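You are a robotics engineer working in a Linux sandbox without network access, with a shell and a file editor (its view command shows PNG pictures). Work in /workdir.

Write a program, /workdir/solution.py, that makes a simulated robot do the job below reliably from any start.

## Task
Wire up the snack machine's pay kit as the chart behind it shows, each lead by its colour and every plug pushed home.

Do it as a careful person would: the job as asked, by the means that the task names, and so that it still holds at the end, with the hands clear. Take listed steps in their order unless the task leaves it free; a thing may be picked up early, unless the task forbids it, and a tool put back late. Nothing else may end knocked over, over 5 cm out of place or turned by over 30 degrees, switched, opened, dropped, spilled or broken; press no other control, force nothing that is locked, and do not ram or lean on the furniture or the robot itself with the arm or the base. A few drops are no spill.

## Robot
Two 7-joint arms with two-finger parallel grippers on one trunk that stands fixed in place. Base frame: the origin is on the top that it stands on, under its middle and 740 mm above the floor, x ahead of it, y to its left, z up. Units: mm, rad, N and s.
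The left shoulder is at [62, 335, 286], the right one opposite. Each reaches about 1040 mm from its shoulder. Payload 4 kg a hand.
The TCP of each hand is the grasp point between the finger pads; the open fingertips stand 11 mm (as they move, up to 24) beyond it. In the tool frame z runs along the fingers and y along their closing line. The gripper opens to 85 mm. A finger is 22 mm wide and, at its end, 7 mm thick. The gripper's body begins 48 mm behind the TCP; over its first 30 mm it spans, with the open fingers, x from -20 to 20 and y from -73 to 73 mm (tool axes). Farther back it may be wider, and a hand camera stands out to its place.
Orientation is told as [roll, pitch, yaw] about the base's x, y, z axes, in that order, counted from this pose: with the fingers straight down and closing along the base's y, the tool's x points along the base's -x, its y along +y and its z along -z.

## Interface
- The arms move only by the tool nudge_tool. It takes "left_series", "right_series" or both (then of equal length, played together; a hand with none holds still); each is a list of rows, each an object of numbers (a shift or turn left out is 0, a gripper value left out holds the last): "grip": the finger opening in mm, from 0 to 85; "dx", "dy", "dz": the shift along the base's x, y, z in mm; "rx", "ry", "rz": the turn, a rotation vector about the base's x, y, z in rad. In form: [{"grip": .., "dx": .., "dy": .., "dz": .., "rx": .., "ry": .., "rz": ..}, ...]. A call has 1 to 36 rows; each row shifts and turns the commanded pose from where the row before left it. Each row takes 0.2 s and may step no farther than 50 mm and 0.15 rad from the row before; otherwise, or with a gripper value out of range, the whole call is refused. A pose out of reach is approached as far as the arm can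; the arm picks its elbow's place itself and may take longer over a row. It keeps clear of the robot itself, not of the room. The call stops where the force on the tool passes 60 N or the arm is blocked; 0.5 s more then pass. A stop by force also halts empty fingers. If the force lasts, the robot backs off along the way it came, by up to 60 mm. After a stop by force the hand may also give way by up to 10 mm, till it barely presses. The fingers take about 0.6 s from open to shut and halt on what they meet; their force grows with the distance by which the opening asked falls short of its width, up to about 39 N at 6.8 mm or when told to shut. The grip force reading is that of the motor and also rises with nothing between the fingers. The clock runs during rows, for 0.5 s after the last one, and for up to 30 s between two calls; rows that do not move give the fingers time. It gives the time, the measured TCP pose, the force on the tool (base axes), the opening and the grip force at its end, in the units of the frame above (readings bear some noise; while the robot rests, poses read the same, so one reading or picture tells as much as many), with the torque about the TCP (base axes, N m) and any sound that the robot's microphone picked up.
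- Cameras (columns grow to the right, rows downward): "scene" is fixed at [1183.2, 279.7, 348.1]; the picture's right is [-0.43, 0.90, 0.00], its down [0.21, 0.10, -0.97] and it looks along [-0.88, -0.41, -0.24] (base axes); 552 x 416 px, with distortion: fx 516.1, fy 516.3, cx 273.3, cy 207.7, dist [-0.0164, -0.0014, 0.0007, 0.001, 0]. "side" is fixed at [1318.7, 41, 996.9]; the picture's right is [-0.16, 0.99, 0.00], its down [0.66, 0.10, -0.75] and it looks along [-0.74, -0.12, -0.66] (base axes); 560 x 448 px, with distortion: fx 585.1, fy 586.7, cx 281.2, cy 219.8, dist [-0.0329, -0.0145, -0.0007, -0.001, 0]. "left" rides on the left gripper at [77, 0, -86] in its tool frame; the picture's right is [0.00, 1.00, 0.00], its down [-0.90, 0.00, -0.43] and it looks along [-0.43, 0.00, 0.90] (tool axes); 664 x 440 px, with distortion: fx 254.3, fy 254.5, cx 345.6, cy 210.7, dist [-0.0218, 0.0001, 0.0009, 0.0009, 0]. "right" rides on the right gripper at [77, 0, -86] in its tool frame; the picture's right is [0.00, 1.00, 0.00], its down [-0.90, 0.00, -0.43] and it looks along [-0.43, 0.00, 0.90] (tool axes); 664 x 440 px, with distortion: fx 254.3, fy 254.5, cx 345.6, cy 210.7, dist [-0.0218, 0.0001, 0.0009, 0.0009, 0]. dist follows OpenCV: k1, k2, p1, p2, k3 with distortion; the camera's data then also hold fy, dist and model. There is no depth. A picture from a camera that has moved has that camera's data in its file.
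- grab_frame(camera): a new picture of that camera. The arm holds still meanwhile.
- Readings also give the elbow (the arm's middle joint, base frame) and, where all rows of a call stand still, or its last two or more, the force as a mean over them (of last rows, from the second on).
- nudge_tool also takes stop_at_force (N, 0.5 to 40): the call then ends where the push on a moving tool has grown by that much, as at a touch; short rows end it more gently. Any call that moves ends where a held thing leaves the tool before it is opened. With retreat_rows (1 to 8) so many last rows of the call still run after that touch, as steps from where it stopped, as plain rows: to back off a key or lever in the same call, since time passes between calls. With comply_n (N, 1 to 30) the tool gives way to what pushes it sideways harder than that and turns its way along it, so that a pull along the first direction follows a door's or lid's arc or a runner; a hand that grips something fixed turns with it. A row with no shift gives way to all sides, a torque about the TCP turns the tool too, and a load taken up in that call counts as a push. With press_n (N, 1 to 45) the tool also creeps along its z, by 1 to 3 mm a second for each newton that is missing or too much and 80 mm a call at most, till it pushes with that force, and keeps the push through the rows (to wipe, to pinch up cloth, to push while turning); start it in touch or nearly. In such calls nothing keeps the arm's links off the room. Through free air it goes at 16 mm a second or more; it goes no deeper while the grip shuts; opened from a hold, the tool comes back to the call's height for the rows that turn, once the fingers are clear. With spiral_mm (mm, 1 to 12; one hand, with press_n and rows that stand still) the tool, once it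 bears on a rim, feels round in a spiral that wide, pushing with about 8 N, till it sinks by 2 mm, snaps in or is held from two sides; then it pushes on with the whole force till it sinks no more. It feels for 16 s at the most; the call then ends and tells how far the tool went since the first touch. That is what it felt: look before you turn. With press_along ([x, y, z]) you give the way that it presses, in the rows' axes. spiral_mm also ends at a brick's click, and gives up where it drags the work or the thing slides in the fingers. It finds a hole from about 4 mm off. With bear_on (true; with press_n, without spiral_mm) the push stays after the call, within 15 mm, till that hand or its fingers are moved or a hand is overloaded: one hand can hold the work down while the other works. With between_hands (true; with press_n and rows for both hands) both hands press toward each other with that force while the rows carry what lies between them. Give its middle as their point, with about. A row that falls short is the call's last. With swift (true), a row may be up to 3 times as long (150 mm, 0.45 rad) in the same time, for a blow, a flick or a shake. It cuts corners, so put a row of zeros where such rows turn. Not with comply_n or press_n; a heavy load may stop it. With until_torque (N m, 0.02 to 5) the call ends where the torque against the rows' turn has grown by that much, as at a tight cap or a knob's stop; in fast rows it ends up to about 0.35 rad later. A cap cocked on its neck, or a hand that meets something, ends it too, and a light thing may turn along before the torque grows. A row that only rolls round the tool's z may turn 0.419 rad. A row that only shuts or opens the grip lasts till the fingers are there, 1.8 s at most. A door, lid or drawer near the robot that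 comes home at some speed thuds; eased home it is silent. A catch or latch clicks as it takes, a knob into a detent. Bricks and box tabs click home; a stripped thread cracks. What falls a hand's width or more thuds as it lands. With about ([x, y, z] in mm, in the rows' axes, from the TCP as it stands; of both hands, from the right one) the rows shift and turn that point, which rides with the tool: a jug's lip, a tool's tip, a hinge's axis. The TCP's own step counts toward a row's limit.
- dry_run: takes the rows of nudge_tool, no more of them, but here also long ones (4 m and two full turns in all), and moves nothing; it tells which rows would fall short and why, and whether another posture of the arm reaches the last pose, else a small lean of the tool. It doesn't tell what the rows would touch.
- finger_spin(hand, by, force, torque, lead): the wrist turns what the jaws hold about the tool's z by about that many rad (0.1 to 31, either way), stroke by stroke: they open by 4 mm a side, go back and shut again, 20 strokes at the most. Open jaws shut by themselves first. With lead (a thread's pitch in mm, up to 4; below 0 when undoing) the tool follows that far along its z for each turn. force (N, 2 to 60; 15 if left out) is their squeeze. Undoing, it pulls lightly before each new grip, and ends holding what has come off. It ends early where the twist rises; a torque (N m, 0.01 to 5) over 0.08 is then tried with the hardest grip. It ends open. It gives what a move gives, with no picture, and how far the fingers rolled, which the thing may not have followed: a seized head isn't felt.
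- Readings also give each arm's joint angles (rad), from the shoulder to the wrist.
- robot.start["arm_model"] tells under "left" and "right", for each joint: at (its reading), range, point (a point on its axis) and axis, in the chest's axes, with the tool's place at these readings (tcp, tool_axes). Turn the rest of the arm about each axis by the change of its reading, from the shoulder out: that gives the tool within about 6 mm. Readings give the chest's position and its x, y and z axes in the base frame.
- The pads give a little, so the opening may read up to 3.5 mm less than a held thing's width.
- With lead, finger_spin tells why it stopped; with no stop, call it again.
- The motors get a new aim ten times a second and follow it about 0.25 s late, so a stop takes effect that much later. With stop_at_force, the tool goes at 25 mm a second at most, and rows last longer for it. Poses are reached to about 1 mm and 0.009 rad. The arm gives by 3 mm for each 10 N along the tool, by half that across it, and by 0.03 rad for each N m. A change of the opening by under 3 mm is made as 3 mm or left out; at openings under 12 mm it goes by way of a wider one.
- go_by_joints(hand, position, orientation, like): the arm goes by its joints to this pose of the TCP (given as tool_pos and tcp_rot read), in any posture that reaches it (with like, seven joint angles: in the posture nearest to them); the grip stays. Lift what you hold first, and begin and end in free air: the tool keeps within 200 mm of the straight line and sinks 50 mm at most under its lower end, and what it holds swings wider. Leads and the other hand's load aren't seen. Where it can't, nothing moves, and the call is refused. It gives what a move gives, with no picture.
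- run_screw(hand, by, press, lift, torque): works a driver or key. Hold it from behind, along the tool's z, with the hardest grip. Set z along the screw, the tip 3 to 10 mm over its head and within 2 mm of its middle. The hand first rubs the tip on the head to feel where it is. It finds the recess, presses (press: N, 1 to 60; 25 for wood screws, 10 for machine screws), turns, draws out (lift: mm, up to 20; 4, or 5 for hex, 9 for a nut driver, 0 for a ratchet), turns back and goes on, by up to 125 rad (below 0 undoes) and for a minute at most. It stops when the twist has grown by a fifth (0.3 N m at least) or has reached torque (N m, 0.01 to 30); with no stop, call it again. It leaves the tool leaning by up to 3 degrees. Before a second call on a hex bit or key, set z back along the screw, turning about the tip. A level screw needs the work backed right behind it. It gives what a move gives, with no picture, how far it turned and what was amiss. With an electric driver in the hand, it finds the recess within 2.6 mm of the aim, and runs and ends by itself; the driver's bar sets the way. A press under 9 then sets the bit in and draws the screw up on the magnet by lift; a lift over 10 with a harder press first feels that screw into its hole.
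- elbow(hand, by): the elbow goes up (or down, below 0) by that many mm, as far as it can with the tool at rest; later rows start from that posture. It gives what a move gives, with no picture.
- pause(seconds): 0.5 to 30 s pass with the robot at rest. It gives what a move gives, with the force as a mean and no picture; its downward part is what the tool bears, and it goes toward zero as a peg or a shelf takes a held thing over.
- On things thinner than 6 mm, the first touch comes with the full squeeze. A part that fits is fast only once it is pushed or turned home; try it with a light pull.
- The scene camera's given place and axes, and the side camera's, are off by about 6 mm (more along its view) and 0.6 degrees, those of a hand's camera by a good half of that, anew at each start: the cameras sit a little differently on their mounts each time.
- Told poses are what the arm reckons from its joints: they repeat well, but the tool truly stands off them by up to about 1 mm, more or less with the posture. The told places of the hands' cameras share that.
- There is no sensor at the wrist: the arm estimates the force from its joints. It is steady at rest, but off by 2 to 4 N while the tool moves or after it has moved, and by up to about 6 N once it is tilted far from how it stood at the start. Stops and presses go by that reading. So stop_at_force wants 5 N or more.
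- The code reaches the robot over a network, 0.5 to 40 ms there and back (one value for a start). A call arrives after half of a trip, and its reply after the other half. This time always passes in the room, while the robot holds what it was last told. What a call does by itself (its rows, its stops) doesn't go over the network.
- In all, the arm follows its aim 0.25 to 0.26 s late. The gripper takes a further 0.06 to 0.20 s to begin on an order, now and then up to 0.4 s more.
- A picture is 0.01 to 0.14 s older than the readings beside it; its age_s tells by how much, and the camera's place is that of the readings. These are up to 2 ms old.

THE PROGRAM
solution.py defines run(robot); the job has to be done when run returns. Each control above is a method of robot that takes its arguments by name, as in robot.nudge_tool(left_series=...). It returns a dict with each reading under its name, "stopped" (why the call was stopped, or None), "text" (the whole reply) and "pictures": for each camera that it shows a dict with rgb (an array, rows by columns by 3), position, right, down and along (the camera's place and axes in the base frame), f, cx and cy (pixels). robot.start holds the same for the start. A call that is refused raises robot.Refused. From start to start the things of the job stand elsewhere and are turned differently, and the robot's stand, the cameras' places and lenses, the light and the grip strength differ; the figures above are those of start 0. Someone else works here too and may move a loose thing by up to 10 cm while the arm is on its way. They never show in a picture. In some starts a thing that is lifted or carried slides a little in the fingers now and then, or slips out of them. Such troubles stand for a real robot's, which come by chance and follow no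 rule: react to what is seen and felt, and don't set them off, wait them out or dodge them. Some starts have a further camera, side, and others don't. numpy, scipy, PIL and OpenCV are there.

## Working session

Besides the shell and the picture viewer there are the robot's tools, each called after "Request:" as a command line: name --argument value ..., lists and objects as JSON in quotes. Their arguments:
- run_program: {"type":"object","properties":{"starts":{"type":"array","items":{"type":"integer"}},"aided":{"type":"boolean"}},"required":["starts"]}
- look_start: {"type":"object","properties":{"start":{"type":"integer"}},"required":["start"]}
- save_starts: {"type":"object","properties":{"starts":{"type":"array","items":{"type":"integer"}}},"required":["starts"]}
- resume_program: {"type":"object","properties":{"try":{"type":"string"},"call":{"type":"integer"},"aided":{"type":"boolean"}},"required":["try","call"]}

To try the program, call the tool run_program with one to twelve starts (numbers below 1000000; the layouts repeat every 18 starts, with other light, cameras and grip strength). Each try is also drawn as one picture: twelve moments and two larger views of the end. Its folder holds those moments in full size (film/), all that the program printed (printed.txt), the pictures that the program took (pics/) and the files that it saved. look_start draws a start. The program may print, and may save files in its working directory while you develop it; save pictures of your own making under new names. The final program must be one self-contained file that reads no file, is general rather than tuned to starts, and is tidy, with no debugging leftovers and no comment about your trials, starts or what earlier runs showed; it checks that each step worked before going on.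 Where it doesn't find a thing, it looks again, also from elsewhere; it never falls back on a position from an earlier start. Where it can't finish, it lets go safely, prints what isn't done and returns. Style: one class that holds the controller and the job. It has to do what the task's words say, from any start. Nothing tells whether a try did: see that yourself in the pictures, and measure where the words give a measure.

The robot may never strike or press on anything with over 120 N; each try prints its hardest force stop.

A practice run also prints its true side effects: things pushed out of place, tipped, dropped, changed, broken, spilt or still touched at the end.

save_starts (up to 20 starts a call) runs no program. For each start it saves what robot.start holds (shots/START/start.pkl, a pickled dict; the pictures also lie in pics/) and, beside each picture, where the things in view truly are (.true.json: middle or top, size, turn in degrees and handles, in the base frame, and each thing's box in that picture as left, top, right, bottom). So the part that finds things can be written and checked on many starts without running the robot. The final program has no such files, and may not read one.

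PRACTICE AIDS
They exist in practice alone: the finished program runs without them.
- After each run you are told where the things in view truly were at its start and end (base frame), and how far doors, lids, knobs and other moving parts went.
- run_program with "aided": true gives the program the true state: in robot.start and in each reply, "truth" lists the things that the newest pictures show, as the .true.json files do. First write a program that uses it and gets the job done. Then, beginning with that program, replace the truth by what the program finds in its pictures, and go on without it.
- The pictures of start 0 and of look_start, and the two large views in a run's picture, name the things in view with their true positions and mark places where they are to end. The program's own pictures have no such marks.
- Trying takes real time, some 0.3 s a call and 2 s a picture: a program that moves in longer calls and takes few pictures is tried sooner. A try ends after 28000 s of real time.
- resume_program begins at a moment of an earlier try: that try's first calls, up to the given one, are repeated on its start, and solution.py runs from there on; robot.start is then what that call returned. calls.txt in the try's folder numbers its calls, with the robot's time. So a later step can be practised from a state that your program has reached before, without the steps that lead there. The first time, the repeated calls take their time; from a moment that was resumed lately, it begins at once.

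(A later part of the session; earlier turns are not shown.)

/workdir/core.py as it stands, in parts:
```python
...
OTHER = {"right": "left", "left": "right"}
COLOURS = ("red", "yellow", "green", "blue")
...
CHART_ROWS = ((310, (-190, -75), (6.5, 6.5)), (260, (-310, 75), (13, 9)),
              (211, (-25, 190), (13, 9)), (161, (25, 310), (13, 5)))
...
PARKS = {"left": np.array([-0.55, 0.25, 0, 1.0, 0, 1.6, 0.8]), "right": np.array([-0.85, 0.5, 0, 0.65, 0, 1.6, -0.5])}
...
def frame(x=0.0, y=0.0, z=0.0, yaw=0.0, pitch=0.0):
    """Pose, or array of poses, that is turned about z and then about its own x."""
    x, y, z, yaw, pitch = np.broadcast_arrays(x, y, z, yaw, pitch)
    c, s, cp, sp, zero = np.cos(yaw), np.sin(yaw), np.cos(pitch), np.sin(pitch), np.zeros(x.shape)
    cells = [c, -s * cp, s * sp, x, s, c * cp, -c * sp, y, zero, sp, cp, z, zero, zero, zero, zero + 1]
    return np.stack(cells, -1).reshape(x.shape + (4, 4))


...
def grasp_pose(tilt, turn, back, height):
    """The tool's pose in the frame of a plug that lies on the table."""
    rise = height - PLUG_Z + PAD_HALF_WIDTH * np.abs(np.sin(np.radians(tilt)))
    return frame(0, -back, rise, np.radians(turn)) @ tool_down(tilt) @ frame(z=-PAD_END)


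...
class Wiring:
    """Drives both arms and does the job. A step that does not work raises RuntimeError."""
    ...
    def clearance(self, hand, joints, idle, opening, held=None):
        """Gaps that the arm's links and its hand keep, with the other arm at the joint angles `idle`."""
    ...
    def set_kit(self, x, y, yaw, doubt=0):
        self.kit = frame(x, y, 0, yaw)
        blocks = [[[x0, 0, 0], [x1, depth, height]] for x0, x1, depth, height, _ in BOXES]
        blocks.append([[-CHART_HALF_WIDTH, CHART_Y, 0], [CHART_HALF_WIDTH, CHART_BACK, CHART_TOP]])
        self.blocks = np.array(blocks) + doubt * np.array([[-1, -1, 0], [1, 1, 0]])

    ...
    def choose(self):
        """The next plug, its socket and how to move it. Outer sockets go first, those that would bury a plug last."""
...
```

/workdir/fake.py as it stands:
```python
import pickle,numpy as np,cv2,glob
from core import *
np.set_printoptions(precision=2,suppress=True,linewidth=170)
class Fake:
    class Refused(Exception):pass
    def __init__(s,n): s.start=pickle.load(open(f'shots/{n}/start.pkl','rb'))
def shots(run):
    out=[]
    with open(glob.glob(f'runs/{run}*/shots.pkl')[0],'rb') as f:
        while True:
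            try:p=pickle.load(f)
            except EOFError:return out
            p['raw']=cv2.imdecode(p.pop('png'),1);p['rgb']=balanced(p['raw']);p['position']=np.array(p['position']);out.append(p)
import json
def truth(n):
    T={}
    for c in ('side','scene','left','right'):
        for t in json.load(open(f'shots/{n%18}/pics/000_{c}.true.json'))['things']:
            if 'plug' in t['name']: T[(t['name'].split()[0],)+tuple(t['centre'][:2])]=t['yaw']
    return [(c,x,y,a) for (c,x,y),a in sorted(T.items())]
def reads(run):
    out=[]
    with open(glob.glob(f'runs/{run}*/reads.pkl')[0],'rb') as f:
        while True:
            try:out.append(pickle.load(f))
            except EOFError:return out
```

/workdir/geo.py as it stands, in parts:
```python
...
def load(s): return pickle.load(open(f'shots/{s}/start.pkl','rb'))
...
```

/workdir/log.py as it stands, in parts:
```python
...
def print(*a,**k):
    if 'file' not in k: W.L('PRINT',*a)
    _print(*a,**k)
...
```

View /workdir/v/a.png

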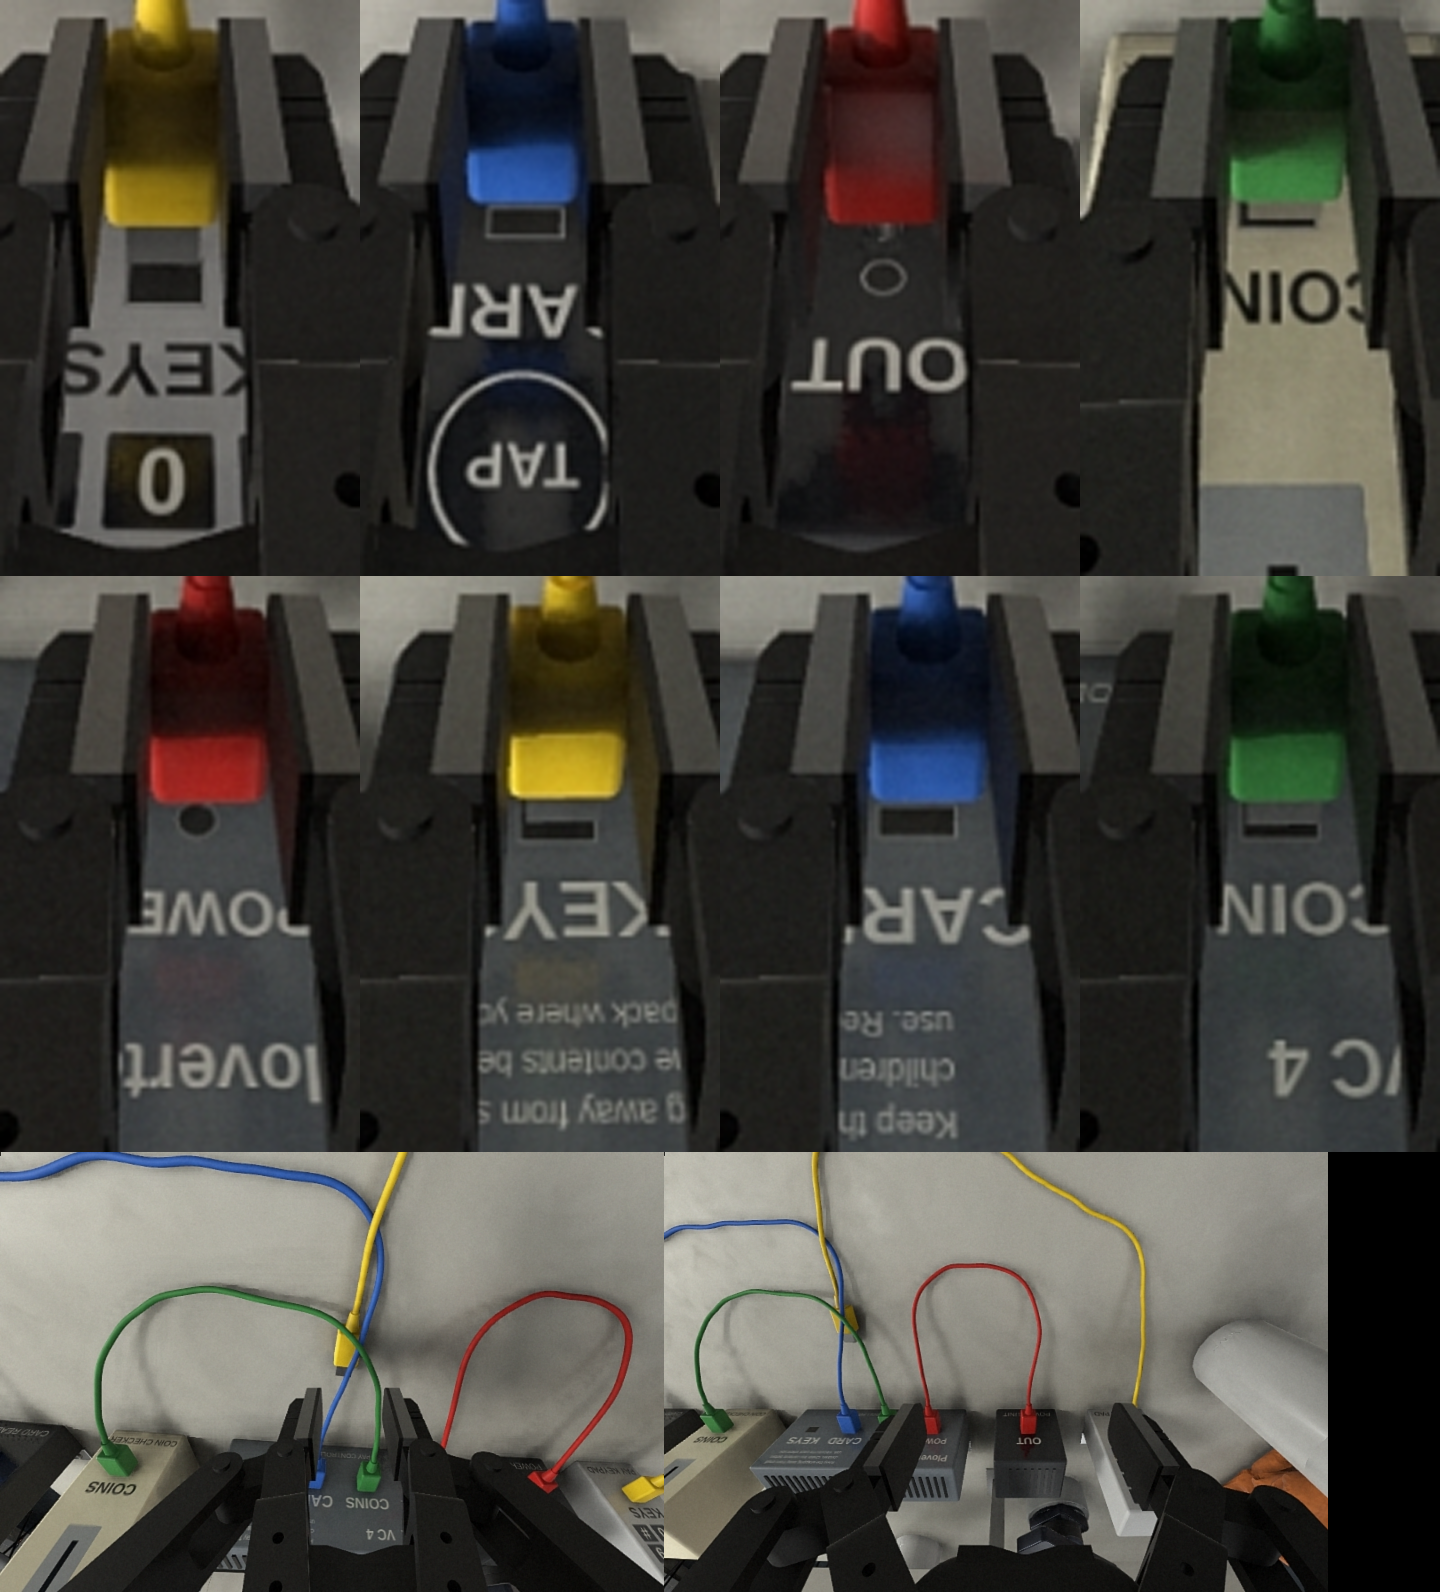

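```bash
cd /workdir && cat > t4.py <<'EOF'
from fake import *
kits=pickle.load(open('kits2.pkl','rb'))
for s,x in((0,-310),(2,-310),(16,310)):
    w=Wiring(Fake(s));w.set_kit(*kits[s]);w.sockets=[{"x":x,"hole":h,"colour":c} for (_,xs,h),c in zip(CHART_ROWS,COLOURS) for x in xs]
    w.loose=[dict(colour=c,pose=frame(x,y,7.5,np.radians(a))) for c,x,y,a in truth(s)]
    plug,so,plan=w.choose();h=plan['hand'];held=np.linalg.inv(grasp_pose(*plan['grip']))
    print(s,plan['grip'],plan['above'],plan['entry'])
    for a,b,hd in((PARKS[h],plan['above'],None),(plan['above'],plan['entry'],held)):
        print(np.array(w.clearance(h,np.linspace(a,b,15),PARKS[OTHER[h]],17,hd)).round())
EOF
python3 t4.py
```

```text
0 [3. 0. 8. 6.] [ 1.44  0.78  0.11  1.43 -0.11  0.99 -0.21] [ 2.03  1.41  1.71  1.39 -1.42  1.79  0.17]
[[179. 177. 166. 153. 139. 125. 111.  97.  84.  72.  60.  51.  44.  39.  13.]
 [260. 228. 202. 184. 180. 174. 185. 177. 177. 187. 182. 152. 123.  79.  26.]]
[[ 13.  -2. -15. -26. -33. -35. -31. -46. -60. -68. -52. -36. -20.  -3.  13.]
 [ 24.  15.  -2. -11. -18. -21. -22. -20. -16. -10.  -2.  13.  12.  14.  15.]]
2 [3. 0. 8. 6.] [ 2.03  1.24  1.45  1.34 -1.21  1.59  0.21] [ 2.06  1.4   1.71  1.44 -1.41  1.78  0.19]
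[[167. 161. 141. 119.  95.  71.  47.  26.  10.  -1.  -6.  -6. -28. -55.   6.]
 [252. 216. 189. 177. 173. 151. 129. 131. 147. 150. 126. 106.  89.  75.  40.]]
[[ 6.  8. 10. 11. 12. 13. 14. 15. 16. 17. 18. 19. 20. 21. 22.]
 [27. 26. 25. 24. 23. 22. 21. 20. 20. 19. 18. 17. 17. 16. 15.]]
16 [13.   0.   8.   4.5] [ 0.39  0.46  0.07  2.15 -0.38  0.68 -0.78] [ 0.69  0.46  0.04  2.19 -0.46  0.57 -1.04]
[[239. 239. 239. 239. 239. 239. 238. 238. 238. 238. 238. 238. 227. 207. 176.]
 [470. 436. 402. 367. 333. 299. 266. 234. 204. 175. 148. 123. 101.  82.  65.]]
[[176. 169. 162. 155. 148. 141. 134. 127. 120. 113. 107. 100.  94.  88.  82.]
 [ 65.  65.  64.  64.  63.  63.  63.  62.  62.  54.  47.  39.  31.  23.  15.]]
```

```bash
cd /workdir && wc -l core.py && sed -n 1,420p core.py
```

```text
1019 core.py
"""Wires the snack machine's pay kit as its chart shows.

Poses are 4x4 matrices in the base frame (mm). The kit's frame has its origin on the table under
the middle of the controller's face, x along the row of boxes and y into their faces. A plug's
frame has its origin in the middle of its body and y along its tip.
"""
from collections import Counter

import cv2
import numpy as np
from scipy.optimize import linear_sum_assignment
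from scipy.sparse.csgraph import dijkstra
from scipy.spatial import cKDTree
from scipy.spatial.transform import Rotation

HANDS = ("right", "left")
OTHER = {"right": "left", "left": "right"}
COLOURS = ("red", "yellow", "green", "blue")

# Keypad, power unit, controller, coin checker, card reader: x from, x to, depth, height, shade.
BOXES = np.array([[-345, -275, 45, 140, .62], [-229, -151, 66, 85, .15], [-108, 108, 60, 95, .36],
                  [157, 223, 75, 150, .72], [272, 347, 36, 130, .14]])
CHART_Y, CHART_BACK, CHART_HALF_WIDTH, CHART_TOP = 141, 149, 212, 432
# The chart's rows: height of the coloured bar, x of the two sockets it joins, size of their holes.
CHART_ROWS = ((310, (-190, -75), (6.5, 6.5)), (260, (-310, 75), (13, 9)),
              (211, (-25, 190), (13, 9)), (161, (25, 310), (13, 5)))
SOCKET_Z = 40.3

PLUG_HALF = np.array([8.43, 13.78, 7.34])
PLUG_ROUNDING = 1.86
PLUG_Z, CABLE_Z = 7.5, 3
PLUG_HOME_Y = -14.1
PLUG_TIP = 12
BOOT = ((-13.78, 4.7), (-27.8, 2.3))  # y and radius at both ends of the cable's boot

WIDE, NARROW = 85.0, 30.0  # finger openings for looking and for taking a plug
PAD_END, PAD_HALF_WIDTH = 23.7, 11.0
OPEN_RUBBER = 9.7, 11.0  # half width and end, in tool axes, of the dark face of an open finger
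# Joint angles that hold an arm high and out to its own side.
PARKS = {"left": np.array([-0.55, 0.25, 0, 1.0, 0, 1.6, 0.8]), "right": np.array([-0.85, 0.5, 0, 0.65, 0, 1.6, -0.5])}
# The third joint swings the elbow; its angle is sought in these ever finer steps.
SWINGS = np.linspace(-1.5, 1.5, 11), np.linspace(-0.2, 0.2, 5), np.linspace(-0.06, 0.06, 5)
# Balls that cover an arm: place along it (shoulder 0, elbow 1, wrist 2, flange 3), offset along the
# elbow's axis, radius. The first ones make up the upper arm.
UPPER_ARM_BALLS = 19
ARM_BALLS = np.array([(0, -15, 47), (0, 15, 47), (.12, 0, 50), (.25, 0, 48), (.37, 0, 47), (.5, 0, 47)]
                     + list(np.linspace((.56, 4, 44), (.692, 37.4, 44), 6)) + list(np.linspace((.74, 28, 42), (1, 20, 44), 7))
                     + [(along, -26, 43) for along in np.linspace(1, 1.4, 5)]
                     + [(1.52, -12, 42), (1.65, 0, 40), (1.77, 0, 44), (1.88, 0, 50), (2, 0, 56), (2.2, 0, 50)]
                     + [(along, 0, 39) for along in (2.4, 2.6, 2.8, 3)])
# Balls that cover a hand, mirrored in y: x, y, z in tool axes, radius, share of the opening in y.
HAND_BALLS = np.array([
    [-8, 3.5, 20.7, 3, .5], [8, 3.5, 20.7, 3, .5], [-6, 5, 10, 5, .5], [6, 5, 10, 5, .5],
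    [-4, 7, -2, 7, .5], [4, 7, -2, 7, .5], [0, 10, -20, 14, .5], [0, 10, -44, 20, .5],
    [0, 22, -60, 20, 0], [0, 48, -60, 20, .1], [-12, 15, -74, 8, 0], [-24, 7, -96.5, 12.5, 0], [-16, 22, -96, 13, 0],
    [4, 18, -95, 28, 0], [0, 0, -115, 38, 0], [0, 0, -138, 39, 0],
    [-48, 10, -88, 5, 0], [-41, 10, -88, 5, 0], [-46, 8, -99, 7, 0], [-46, 8, -110, 7, 0],
    [80, 12, -95, 22, 0], [58, 24, -158, 26, 0]])
MAST_RADIUS, BASE_RADIUS = 30, 47
# Grips: lean of the tool and its turn about the vertical (degrees), how far the pads end behind the
# plug's middle and how high over the table.
PLUGGING_GRIPS = np.array([(3, 0, 8, 6), (5, 0, 6, 5.8), (7, 0, 4, 5.4), (10, 0, 8, 5), (13, 0, 8, 4.5),
                           (13, 0, 4, 4.5), (16, 0, 4, 3.8), (20, 0, 4, 3)])
MOVING_GRIPS = np.array([(tilt, turn, back, 3) for tilt in range(-50, 60, 10) for turn in (0, 180) for back in (-2, 4, 9)])
CABLE_GRIPS = np.array([(tilt, turn, 0, 0.8) for tilt in range(-45, 50, 15) for turn in (-30, 0, 30, 150, 180, 210)])
PULL = 70  # how far a cable is drawn at a time
# Where a plug comes from on its way to the table or a socket, and from where a socket is sighted.
TABLE_ENTRY, SOCKET_ENTRY, SIGHTING = (0, 0, 60), (0, -28, 22), (0, -24, 6)


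def frame(x=0.0, y=0.0, z=0.0, yaw=0.0, pitch=0.0):
    """Pose, or array of poses, that is turned about z and then about its own x."""
    x, y, z, yaw, pitch = np.broadcast_arrays(x, y, z, yaw, pitch)
    c, s, cp, sp, zero = np.cos(yaw), np.sin(yaw), np.cos(pitch), np.sin(pitch), np.zeros(x.shape)
    cells = [c, -s * cp, s * sp, x, s, c * cp, -c * sp, y, zero, sp, cp, z, zero, zero, zero, zero + 1]
    return np.stack(cells, -1).reshape(x.shape + (4, 4))


def place(pose, points):
    return np.asarray(points) @ pose[..., :3, :3].swapaxes(-1, -2) + pose[..., None, :3, 3]


def relative(origin, pose):
    return np.linalg.inv(origin) @ pose


def yaw_of(pose):
    return np.arctan2(pose[..., 1, 0], pose[..., 0, 0])


def apart(a, b):
    """Level distance between poses."""
    return np.linalg.norm((a - b)[..., :2, 3], axis=-1)


def lattice(*axes):
    return np.stack(np.meshgrid(*axes, indexing="ij"), -1).reshape(-1, len(axes)).astype(float)


def tool_down(tilt):
    """Tool pointing down, with its camera on the -y side, and leant that way by tilt degrees."""
    axes = np.array([[0, -1, 0, 0], [-1, 0, 0, 0], [0, 0, -1, 0], [0, 0, 0, 1.0]])
    return frame(pitch=np.radians(tilt)) @ axes


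def grasp_pose(tilt, turn, back, height):
    """The tool's pose in the frame of a plug that lies on the table."""
    rise = height - PLUG_Z + PAD_HALF_WIDTH * np.abs(np.sin(np.radians(tilt)))
    return frame(0, -back, rise, np.radians(turn)) @ tool_down(tilt) @ frame(z=-PAD_END)


def project(picture, points):
    axes = np.array([picture["right"], picture["down"], picture["along"]])
    seen = (points - picture["position"]) @ axes.T
    depth = np.maximum(seen[..., 2], 1e-3)
    x, y = seen[..., 0] / depth, seen[..., 1] / depth
    k1, k2, p1, p2, k3 = picture.get("dist", np.zeros(5))
    r2 = x * x + y * y
    gain = 1 + r2 * (k1 + r2 * (k2 + r2 * k3))
    column = picture["cx"] + picture["f"] * (x * gain + 2 * p1 * x * y + p2 * (r2 + 2 * x * x))
    row = picture["cy"] + picture.get("fy", picture["f"]) * (y * gain + 2 * p2 * x * y + p1 * (r2 + 2 * y * y))
    return np.where((r2 < 3)[..., None], np.stack([column, row], -1), -99).astype(np.float32)


def sample(image, pixels):
    """Values of a float image at rows of pixels; NaN outside it."""
    return cv2.remap(image, pixels.astype(np.float32), None, cv2.INTER_LINEAR, borderValue=(np.nan,) * 4)


def balanced(rgb):
    """The picture scaled so that the table, which makes up most of its bright part, is a set grey."""
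    pixels = rgb[::4, ::4].reshape(-1, 3)
    brightness = pixels.min(1)
    table = np.median(pixels[brightness >= np.percentile(brightness, 70)], 0)
    return (rgb * (190 / np.maximum(table, 1))).astype(np.float32)


def tint(rgb, colour):
    red, green, blue = np.moveaxis(rgb, -1, 0)
    return {"red": red - np.maximum(green, blue), "yellow": np.minimum(red, green) - blue,
            "green": green - np.maximum(red, blue), "blue": blue - np.maximum(red, green)}[colour]


def coloured(rgb, colour):
    return tint(rgb, colour) > 0.27 * rgb.max(-1) + 6


def climb(score, start, span, rounds=4, steps=5):
    """Coarse-to-fine grid search for the parameters with the highest score."""
    best, grid = np.asarray(start, float), lattice(*[np.linspace(-1, 1, steps)] * len(start)) * span
    for _ in range(rounds):
        values = score(best + grid)
        best, grid = best + grid[values.argmax()], grid * 0.45
    return best, values.max()


def likeness(values, expected):
    """Correlation of each row of samples with a pattern, lowered by the share that is not in view."""
    values, expected = np.atleast_3d(values), expected.reshape(1, len(expected), -1)
    known = ~np.isnan(values)
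    count = known.sum(1, keepdims=True) + 1e-6
    a, b = (np.where(known, v - np.where(known, v, 0).sum(1, keepdims=True) / count, 0) for v in (values, expected))
    correlation = (a * b).sum((1, 2)) / np.sqrt((a * a).sum((1, 2)) * (b * b).sum((1, 2)) + 1e-9)
    return correlation * np.sqrt(known.mean((1, 2)))


def edge_contrast(image, pixels, normals, width=1.0):
    """How much higher the image is just inside each outline point than just outside."""
    steps = [sample(image, pixels - d * normals) - sample(image, pixels + d * normals) for d in (0.6 * width, 1.6 * width)]
    return np.nan_to_num(np.mean(steps, 0))


def plug_outline(picture, pose):
    """Points of a plug (in its frame) that draw its silhouette, and their outward normals in the picture."""
    a, b = lattice(*[np.linspace(0, np.pi / 2, 3)] * 2).T
    corner = PLUG_HALF - PLUG_ROUNDING + PLUG_ROUNDING * np.c_[np.cos(a) * np.cos(b), np.sin(a) * np.cos(b), np.sin(b)]
    body = (lattice(*[(-1, 1)] * 3)[:, None] * corner).reshape(-1, 3)
    ring = np.linspace(0, 2 * np.pi, 12, endpoint=False)
    boot = np.concatenate([np.c_[radius * np.cos(ring), 0 * ring + y, radius * np.sin(ring)] for y, radius in BOOT])
    hulls = []
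    for part in (body, boot):
        pixels = project(picture, place(pose, part))
        order = cv2.convexHull(pixels, returnPoints=False).ravel()
        hulls.append((part[order], pixels[order]))
    spacing = max(cv2.arcLength(hulls[0][1], True), 1) / 60
    points, normals = [], []
    for (corners, pixels), (_, other) in zip(hulls, hulls[::-1]):
        sides, steps = np.roll(pixels, -1, 0) - pixels, np.roll(corners, -1, 0) - corners
        ends = np.r_[0, np.cumsum(np.linalg.norm(sides, axis=1))]
        for along in np.arange(spacing / 2, ends[-1], spacing):
            i = np.searchsorted(ends, along) - 1
            length = ends[i + 1] - ends[i]
            share = (along - ends[i]) / length
            point = corners[i] + share * steps[i]
            if point[1] > BOOT[1][0] + 1 and cv2.pointPolygonTest(other, (pixels[i] + share * sides[i]).tolist(), True) < -1:
                points.append(point)
                normals.append([sides[i, 1] / length, -sides[i, 0] / length])
    return np.reshape(points, (-1, 3)), np.reshape(normals, (-1, 2))


def fit_plug(picture, image, poses, start, span, rounds=4):
    """Fits a plug's silhouette to a tint image. `poses` turns rows of parameters into plug poses.

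    Gives the parameters and the share of the outline that lies on an edge of the colour.
    """
    for width, shrink in ((1.5, 1), (1.0, 0.3))[:1 + (rounds > 2)]:
        points, normals = plug_outline(picture, poses(np.atleast_2d(start))[0])
        if len(points) < 20:
            return start, 0.0

        def contrast(rows):
            return edge_contrast(image, project(picture, place(poses(rows), points)), normals, width)
        start, _ = climb(lambda rows: contrast(rows).mean(1), start, shrink * np.asarray(span), rounds)
    inside = sample(image, project(picture, place(poses(start[None]), PLUG_HALF * lattice(*[(-.5, .5)] * 3))))
    level = max(np.nan_to_num(inside).mean(), 15)
    return start, np.clip(contrast(start[None]) / (0.5 * level), -1, 1).mean()


def kit_pattern():
    """Points on the boxes, the table before them and the chart, with their shade and colourfulness."""
    table, xs, bars = 0.75, np.linspace(-62, 62, 7), np.array([row[0] for row in CHART_ROWS])
    parts = [(lattice(xs, [CHART_Y], bars), 0.4, 0.6), (lattice(xs, [CHART_Y], bars - 17), table, 0),
             (lattice(np.linspace(-200, 200, 9), [CHART_Y], [135, 420]), table, 0)]
    for x0, x1, depth, height, shade in BOXES:
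        xs = np.linspace(x0 + 7, x1 - 7, max(4, int((x1 - x0) / 25)))
        parts += [(lattice(xs, [0], np.linspace(7, height - 7, 4)), shade, 0),
                  (lattice(xs, [8, depth - 8], [height]), shade, 0), (lattice(xs, [-14, -40], [0]), table, 0)]
    looks = [np.tile([np.log(shade + 0.03), 2 * colour], (len(points), 1)) for points, shade, colour in parts]
    return np.concatenate([part[0] for part in parts]), np.concatenate(looks)


def fit_kit(pictures):
    """The kit's x, y and yaw that suit the pictures best, and how well."""
    points, expected = kit_pattern()
    looks = [np.dstack([np.log(rgb.mean(2) + 0.03), 2 * np.ptp(rgb, axis=2) / (rgb.max(2) + 0.15)])
             for rgb in (picture["rgb"] / 255 for picture in pictures)]

    def scorer(blur):
        images = [cv2.GaussianBlur(look, (0, 0), blur * picture["f"] / 500) for look, picture in zip(looks, pictures)]

        def score(rows):
            poses = frame(rows[:, 0], rows[:, 1], 0, rows[:, 2])
            return np.mean([(((picture["position"] - poses[:, :3, 3]) * poses[:, :3, 1]).sum(1) < 0)
                            * likeness(sample(image, project(picture, place(poses, points))), expected)
                            for picture, image in zip(pictures, images)], 0)
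        return score
    rows = lattice(np.arange(100, 701, 25), np.arange(-400, 401, 25), np.radians(np.arange(0, 360, 7.5)))
    scores = np.concatenate(list(map(scorer(5), np.array_split(rows, 12))))
    score = scorer(2)
    return max((climb(score, row, [20, 20, 0.08]) for row in rows[np.argsort(-scores)[:8]]), key=lambda fit: fit[1])


def fit_socket(picture, kit, socket, span):
    """How far a socket lies from its place in the kit, along x and y, and how well it matches."""
    width, height = socket["hole"]
    points = lattice(np.arange(-9, 9.1, 0.5), [0], np.arange(-7, 7.1, 0.5))
    x, _, z = np.abs(points.T)
    outside = np.hypot(x, z) - width / 2 if width == height else np.maximum(x - width / 2, z - height / 2)
    points, outside = points[outside < 2.3], outside[outside < 2.3]
    rim, hole = 0.5, 0.1
    expected = (rim - hole) * np.tanh(2 * outside) + (socket["shade"] - rim) * np.tanh(2 * (outside - 1))
    image = picture["rgb"].min(2)

    def score(rows):
        poses = kit @ frame(socket["x"] + rows[:, 0], rows[:, 1], SOCKET_Z)
        return likeness(sample(image, project(picture, place(poses, points))), expected)
    rough, _ = climb(score, [0, 0], [span, span], rounds=1, steps=3 * span + 1)
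    return climb(score, rough, [0.8, 0.8], rounds=3)


class Wiring:
    """Drives both arms and does the job. A step that does not work raises RuntimeError."""

    def __init__(self, robot):
        self.robot = robot
        self.reading = robot.start
        self.random = np.random.default_rng(0)
        self.arms = {hand: self.arm_model(hand) for hand in HANDS}
        self.camera_shift = {hand: np.zeros(3) for hand in HANDS}
        # Until the kit is found, all the room that it could take up counts as solid.
        self.kit = frame()
        self.blocks = np.array([[[220, -900, 0], [1000, 900, CHART_TOP]]], float)
        self.sockets, self.seated, self.failures = [], set(), Counter()
        self.loose, self.overviews = [], []
        self.held = None  # pose of the held plug in the tool's frame

    # ------------------------------------------------------------------ kinematics

    def arm_model(self, hand):
        told, chest = self.robot.start["arm_model"][hand], np.array(self.robot.start["chest position"])
        points, axes = np.array(told["point"]) + chest, np.array(told["axis"])
        axes /= np.linalg.norm(axes, axis=1, keepdims=True)
        twists = np.zeros((7, 4, 4))
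        twists[:, :3, :3], twists[:, :3, 3] = np.cross(np.eye(3), axes[:, None]), np.cross(points, axes)
        tool = frame(*(np.array(told["tcp"]) + chest))
        tool[:3, :3] = np.transpose(told["tool_axes"])
        return {"at": np.array(told["at"]), "range": np.array(told["range"]), "points": points,
                "axes": axes, "twists": twists, "tool": tool}

    def forward(self, hand, joints):
        """Tool pose, and a point on each joint's axis and its direction, for rows of joint angles."""
        arm = self.arms[hand]
        angles = (joints - arm["at"])[..., None, None]
        links = np.eye(4) + np.sin(angles) * arm["twists"] + (1 - np.cos(angles)) * (arm["twists"] @ arm["twists"])
        for i in range(1, 7):
            links[..., i, :, :] = links[..., i - 1, :, :] @ links[..., i, :, :]
        points = place(links, arm["points"][:, None])[..., 0, :]
        return links[..., 6, :, :] @ arm["tool"], points, (links[..., :3, :3] @ arm["axes"][..., None])[..., 0]

    def inverse(self, hand, poses, joints, keep_swing=False, rounds=14):
        """Joint angles near the given ones that reach the poses, and whether they do so within their ranges."""
        for _ in range(rounds):
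            tool, points, axes = self.forward(hand, joints)
            turn = Rotation.from_matrix(poses[:, :3, :3] @ tool[:, :3, :3].swapaxes(1, 2)).as_rotvec()
            error = np.c_[(poses - tool)[:, :3, 3] / 300, turn]
            rates = np.concatenate([np.cross(axes, tool[:, None, :3, 3] - points) / 300, axes], -1)
            rates[:, 2] *= not keep_swing
            step = (rates @ np.linalg.solve(rates.swapaxes(1, 2) @ rates + 1e-3 * np.eye(6), error[..., None]))[..., 0]
            joints = joints + step * np.minimum(1, 0.5 / (np.abs(step).max(1, keepdims=True) + 1e-9))
        joints = (joints + np.pi) % (2 * np.pi) - np.pi
        low, high = self.arms[hand]["range"].T
        return joints, (np.abs(error).max(1) < 2e-3) & ((joints > low + 0.08) & (joints < high - 0.08)).all(1)

    def postures(self, hand, poses, swings):
        """Elbow-up joint angles that reach the poses with the given swings, and whether they do."""
        arm = self.arms[hand]
        out = place(poses, [[0, 0, -310]])[:, 0] - arm["points"][1]
        joints = np.tile([0, 0.6, 0, 1.4, 0, 1.1, 0], (len(poses), 1))
        joints[:, 2] = swings
        joints[:, 0] = np.arctan2(out[:, 1], out[:, 0]) * arm["axes"][0, 2] + 0.5 * joints[:, 2]
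        tool, _, axes = self.forward(hand, joints)
        joints[:, 6] = ((yaw_of(poses) - yaw_of(tool) + np.pi) % (2 * np.pi) - np.pi) * np.sign(axes[:, 6, 2])
        return self.inverse(hand, poses, joints, keep_swing=True)

    # ------------------------------------------------------------------ clearance

    def arm_balls(self, hand, points, axes):
        along, offset, radii = ARM_BALLS.T
        weights = np.maximum(0, 1 - np.abs(along[:, None] - np.arange(4)))
        side = axes[..., 3:4, :] * (1 if hand == "left" else -1)
        return weights @ points[..., [1, 3, 5, 6], :] + offset[:, None] * side, radii

    def hand_balls(self, tool, opening):
        local = HAND_BALLS[:, :3] + np.outer(HAND_BALLS[:, 4], [0, opening, 0])
        return place(tool, np.r_[local, local * [1, -1, 1]]), np.tile(HAND_BALLS[:, 3], 2)

    def kit_distance(self, points):
        local = place(np.linalg.inv(self.kit), points)[..., None, :]
        outside = np.maximum(self.blocks[:, 0] - local, local - self.blocks[:, 1])
        return (np.linalg.norm(np.maximum(outside, 0), axis=-1) + np.minimum(outside.max(-1), 0)).min(-1)

    def room_gap(self, centres, radii):
        """Distance of sets of balls from the kit and the robot's mast."""
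        mast = np.hypot(centres[..., 0], centres[..., 1]) - MAST_RADIUS
        return (np.minimum(self.kit_distance(centres), mast) - radii).min(-1)

    @staticmethod
    def table_gap(centres, radii):
        return (centres[..., 2] - radii).min(-1)

    @staticmethod
    def ball_gap(centres, radii, others, other_radii):
        squares = ((centres ** 2).sum(-1)[..., None] + (others ** 2).sum(-1)[..., None, :]
                   - 2 * centres @ others.swapaxes(-1, -2))
        return (np.sqrt(np.abs(squares)) - radii[:, None] - other_radii).min((-1, -2))

    def clearance(self, hand, joints, idle, opening, held=None):
        """Gaps that the arm's links and its hand keep, with the other arm at the joint angles `idle`."""
        other = OTHER[hand]
        idle_tool, *idle_joints = self.forward(other, idle)
        bases = [(np.linspace(arm["points"][0] * [1, 1, 0], arm["points"][0] + [0, 0, 90], 8), np.full(8, BASE_RADIUS))
                 for arm in (self.arms[other], self.arms[hand])]
        parts = [self.arm_balls(other, *idle_joints), self.hand_balls(idle_tool, WIDE)] + bases
        body, body_radii = (np.concatenate(part) for part in zip(*parts))
        tool, points, axes = self.forward(hand, joints)
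        (links, link_radii), (parts, radii) = self.arm_balls(hand, points, axes), self.hand_balls(tool, opening)
        upper = UPPER_ARM_BALLS
        arm_gap = np.min([self.room_gap(links, link_radii), self.table_gap(links, link_radii),
                          self.ball_gap(links[:, upper:], link_radii[upper:], body, body_radii),
                          self.ball_gap(links[:, :upper], link_radii[:upper], body[:-8], body_radii[:-8]),
                          self.ball_gap(parts, radii, body, body_radii),
                          self.ball_gap(parts, radii, links[:, :upper], link_radii[:upper])], 0)
        hand_gap = np.minimum(self.room_gap(parts, radii), self.table_gap(parts, radii))
        if held is not None:
            hand_gap = np.minimum(hand_gap, self.room_gap(place(tool @ held, [[0, -6, 0], [0, 6, 0], [0, 18, 0]]), 9))
        return arm_gap, hand_gap

    def reach(self, hand, stages, opening=NARROW):
        """How much room the arm has on each of several ways of its tool, and its best posture at their ends.

        `stages` holds the ways' first poses, their second poses and so on. Where there is too little room it is -inf.
        """
        balls = self.hand_balls(np.array(stages), opening)
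        hand_gap = self.room_gap(*balls).min(0)
        wrist = np.linalg.norm(place(stages[0], [[0, 0, -310]])[:, 0] - self.arms[hand]["points"][1], axis=1)
        merit = np.where((wrist < 740) & (hand_gap > 1.5) & (self.table_gap(*balls).min(0) > 0.5), 0, -np.inf)
        swing, best = np.zeros(len(merit)), np.zeros((len(merit), 7))
        for steps in SWINGS:
            ways = np.flatnonzero(merit > -30)
            if not len(ways):
                break
            rows, swings = np.repeat(ways, len(steps)), (swing[ways, None] + steps).ravel()
            joints, reached = self.postures(hand, stages[0][rows], swings)
            room = 40
            for stage in stages:
                joints, still = self.inverse(hand, stage[rows], joints, rounds=4)
                gap, _ = self.clearance(hand, joints, PARKS[OTHER[hand]], opening)
                reached &= still
                room = np.minimum(room, np.minimum(gap, 50 * joints[:, 3] - 6))
            room = np.where(reached, room, -np.inf)
            chosen = (room - 2 * np.abs(swings)).reshape(len(ways), -1).argmax(1) + len(steps) * np.arange(len(ways))
            merit[ways], swing[ways], best[ways] = room[chosen], swings[chosen], joints[chosen]
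        return np.where(merit > 4, np.minimum(merit, 4 * hand_gap) - 3 * np.abs(swing), -np.inf), best

    def route(self, hand, goal, held):
        """Joint angles to pass, in straight lines, on a free way to the goal."""
        start, idle = self.joints(hand), self.joints(OTHER[hand])

        def gaps(joints):
            return np.array(self.clearance(hand, joints, idle, self.opening(hand), held))
```

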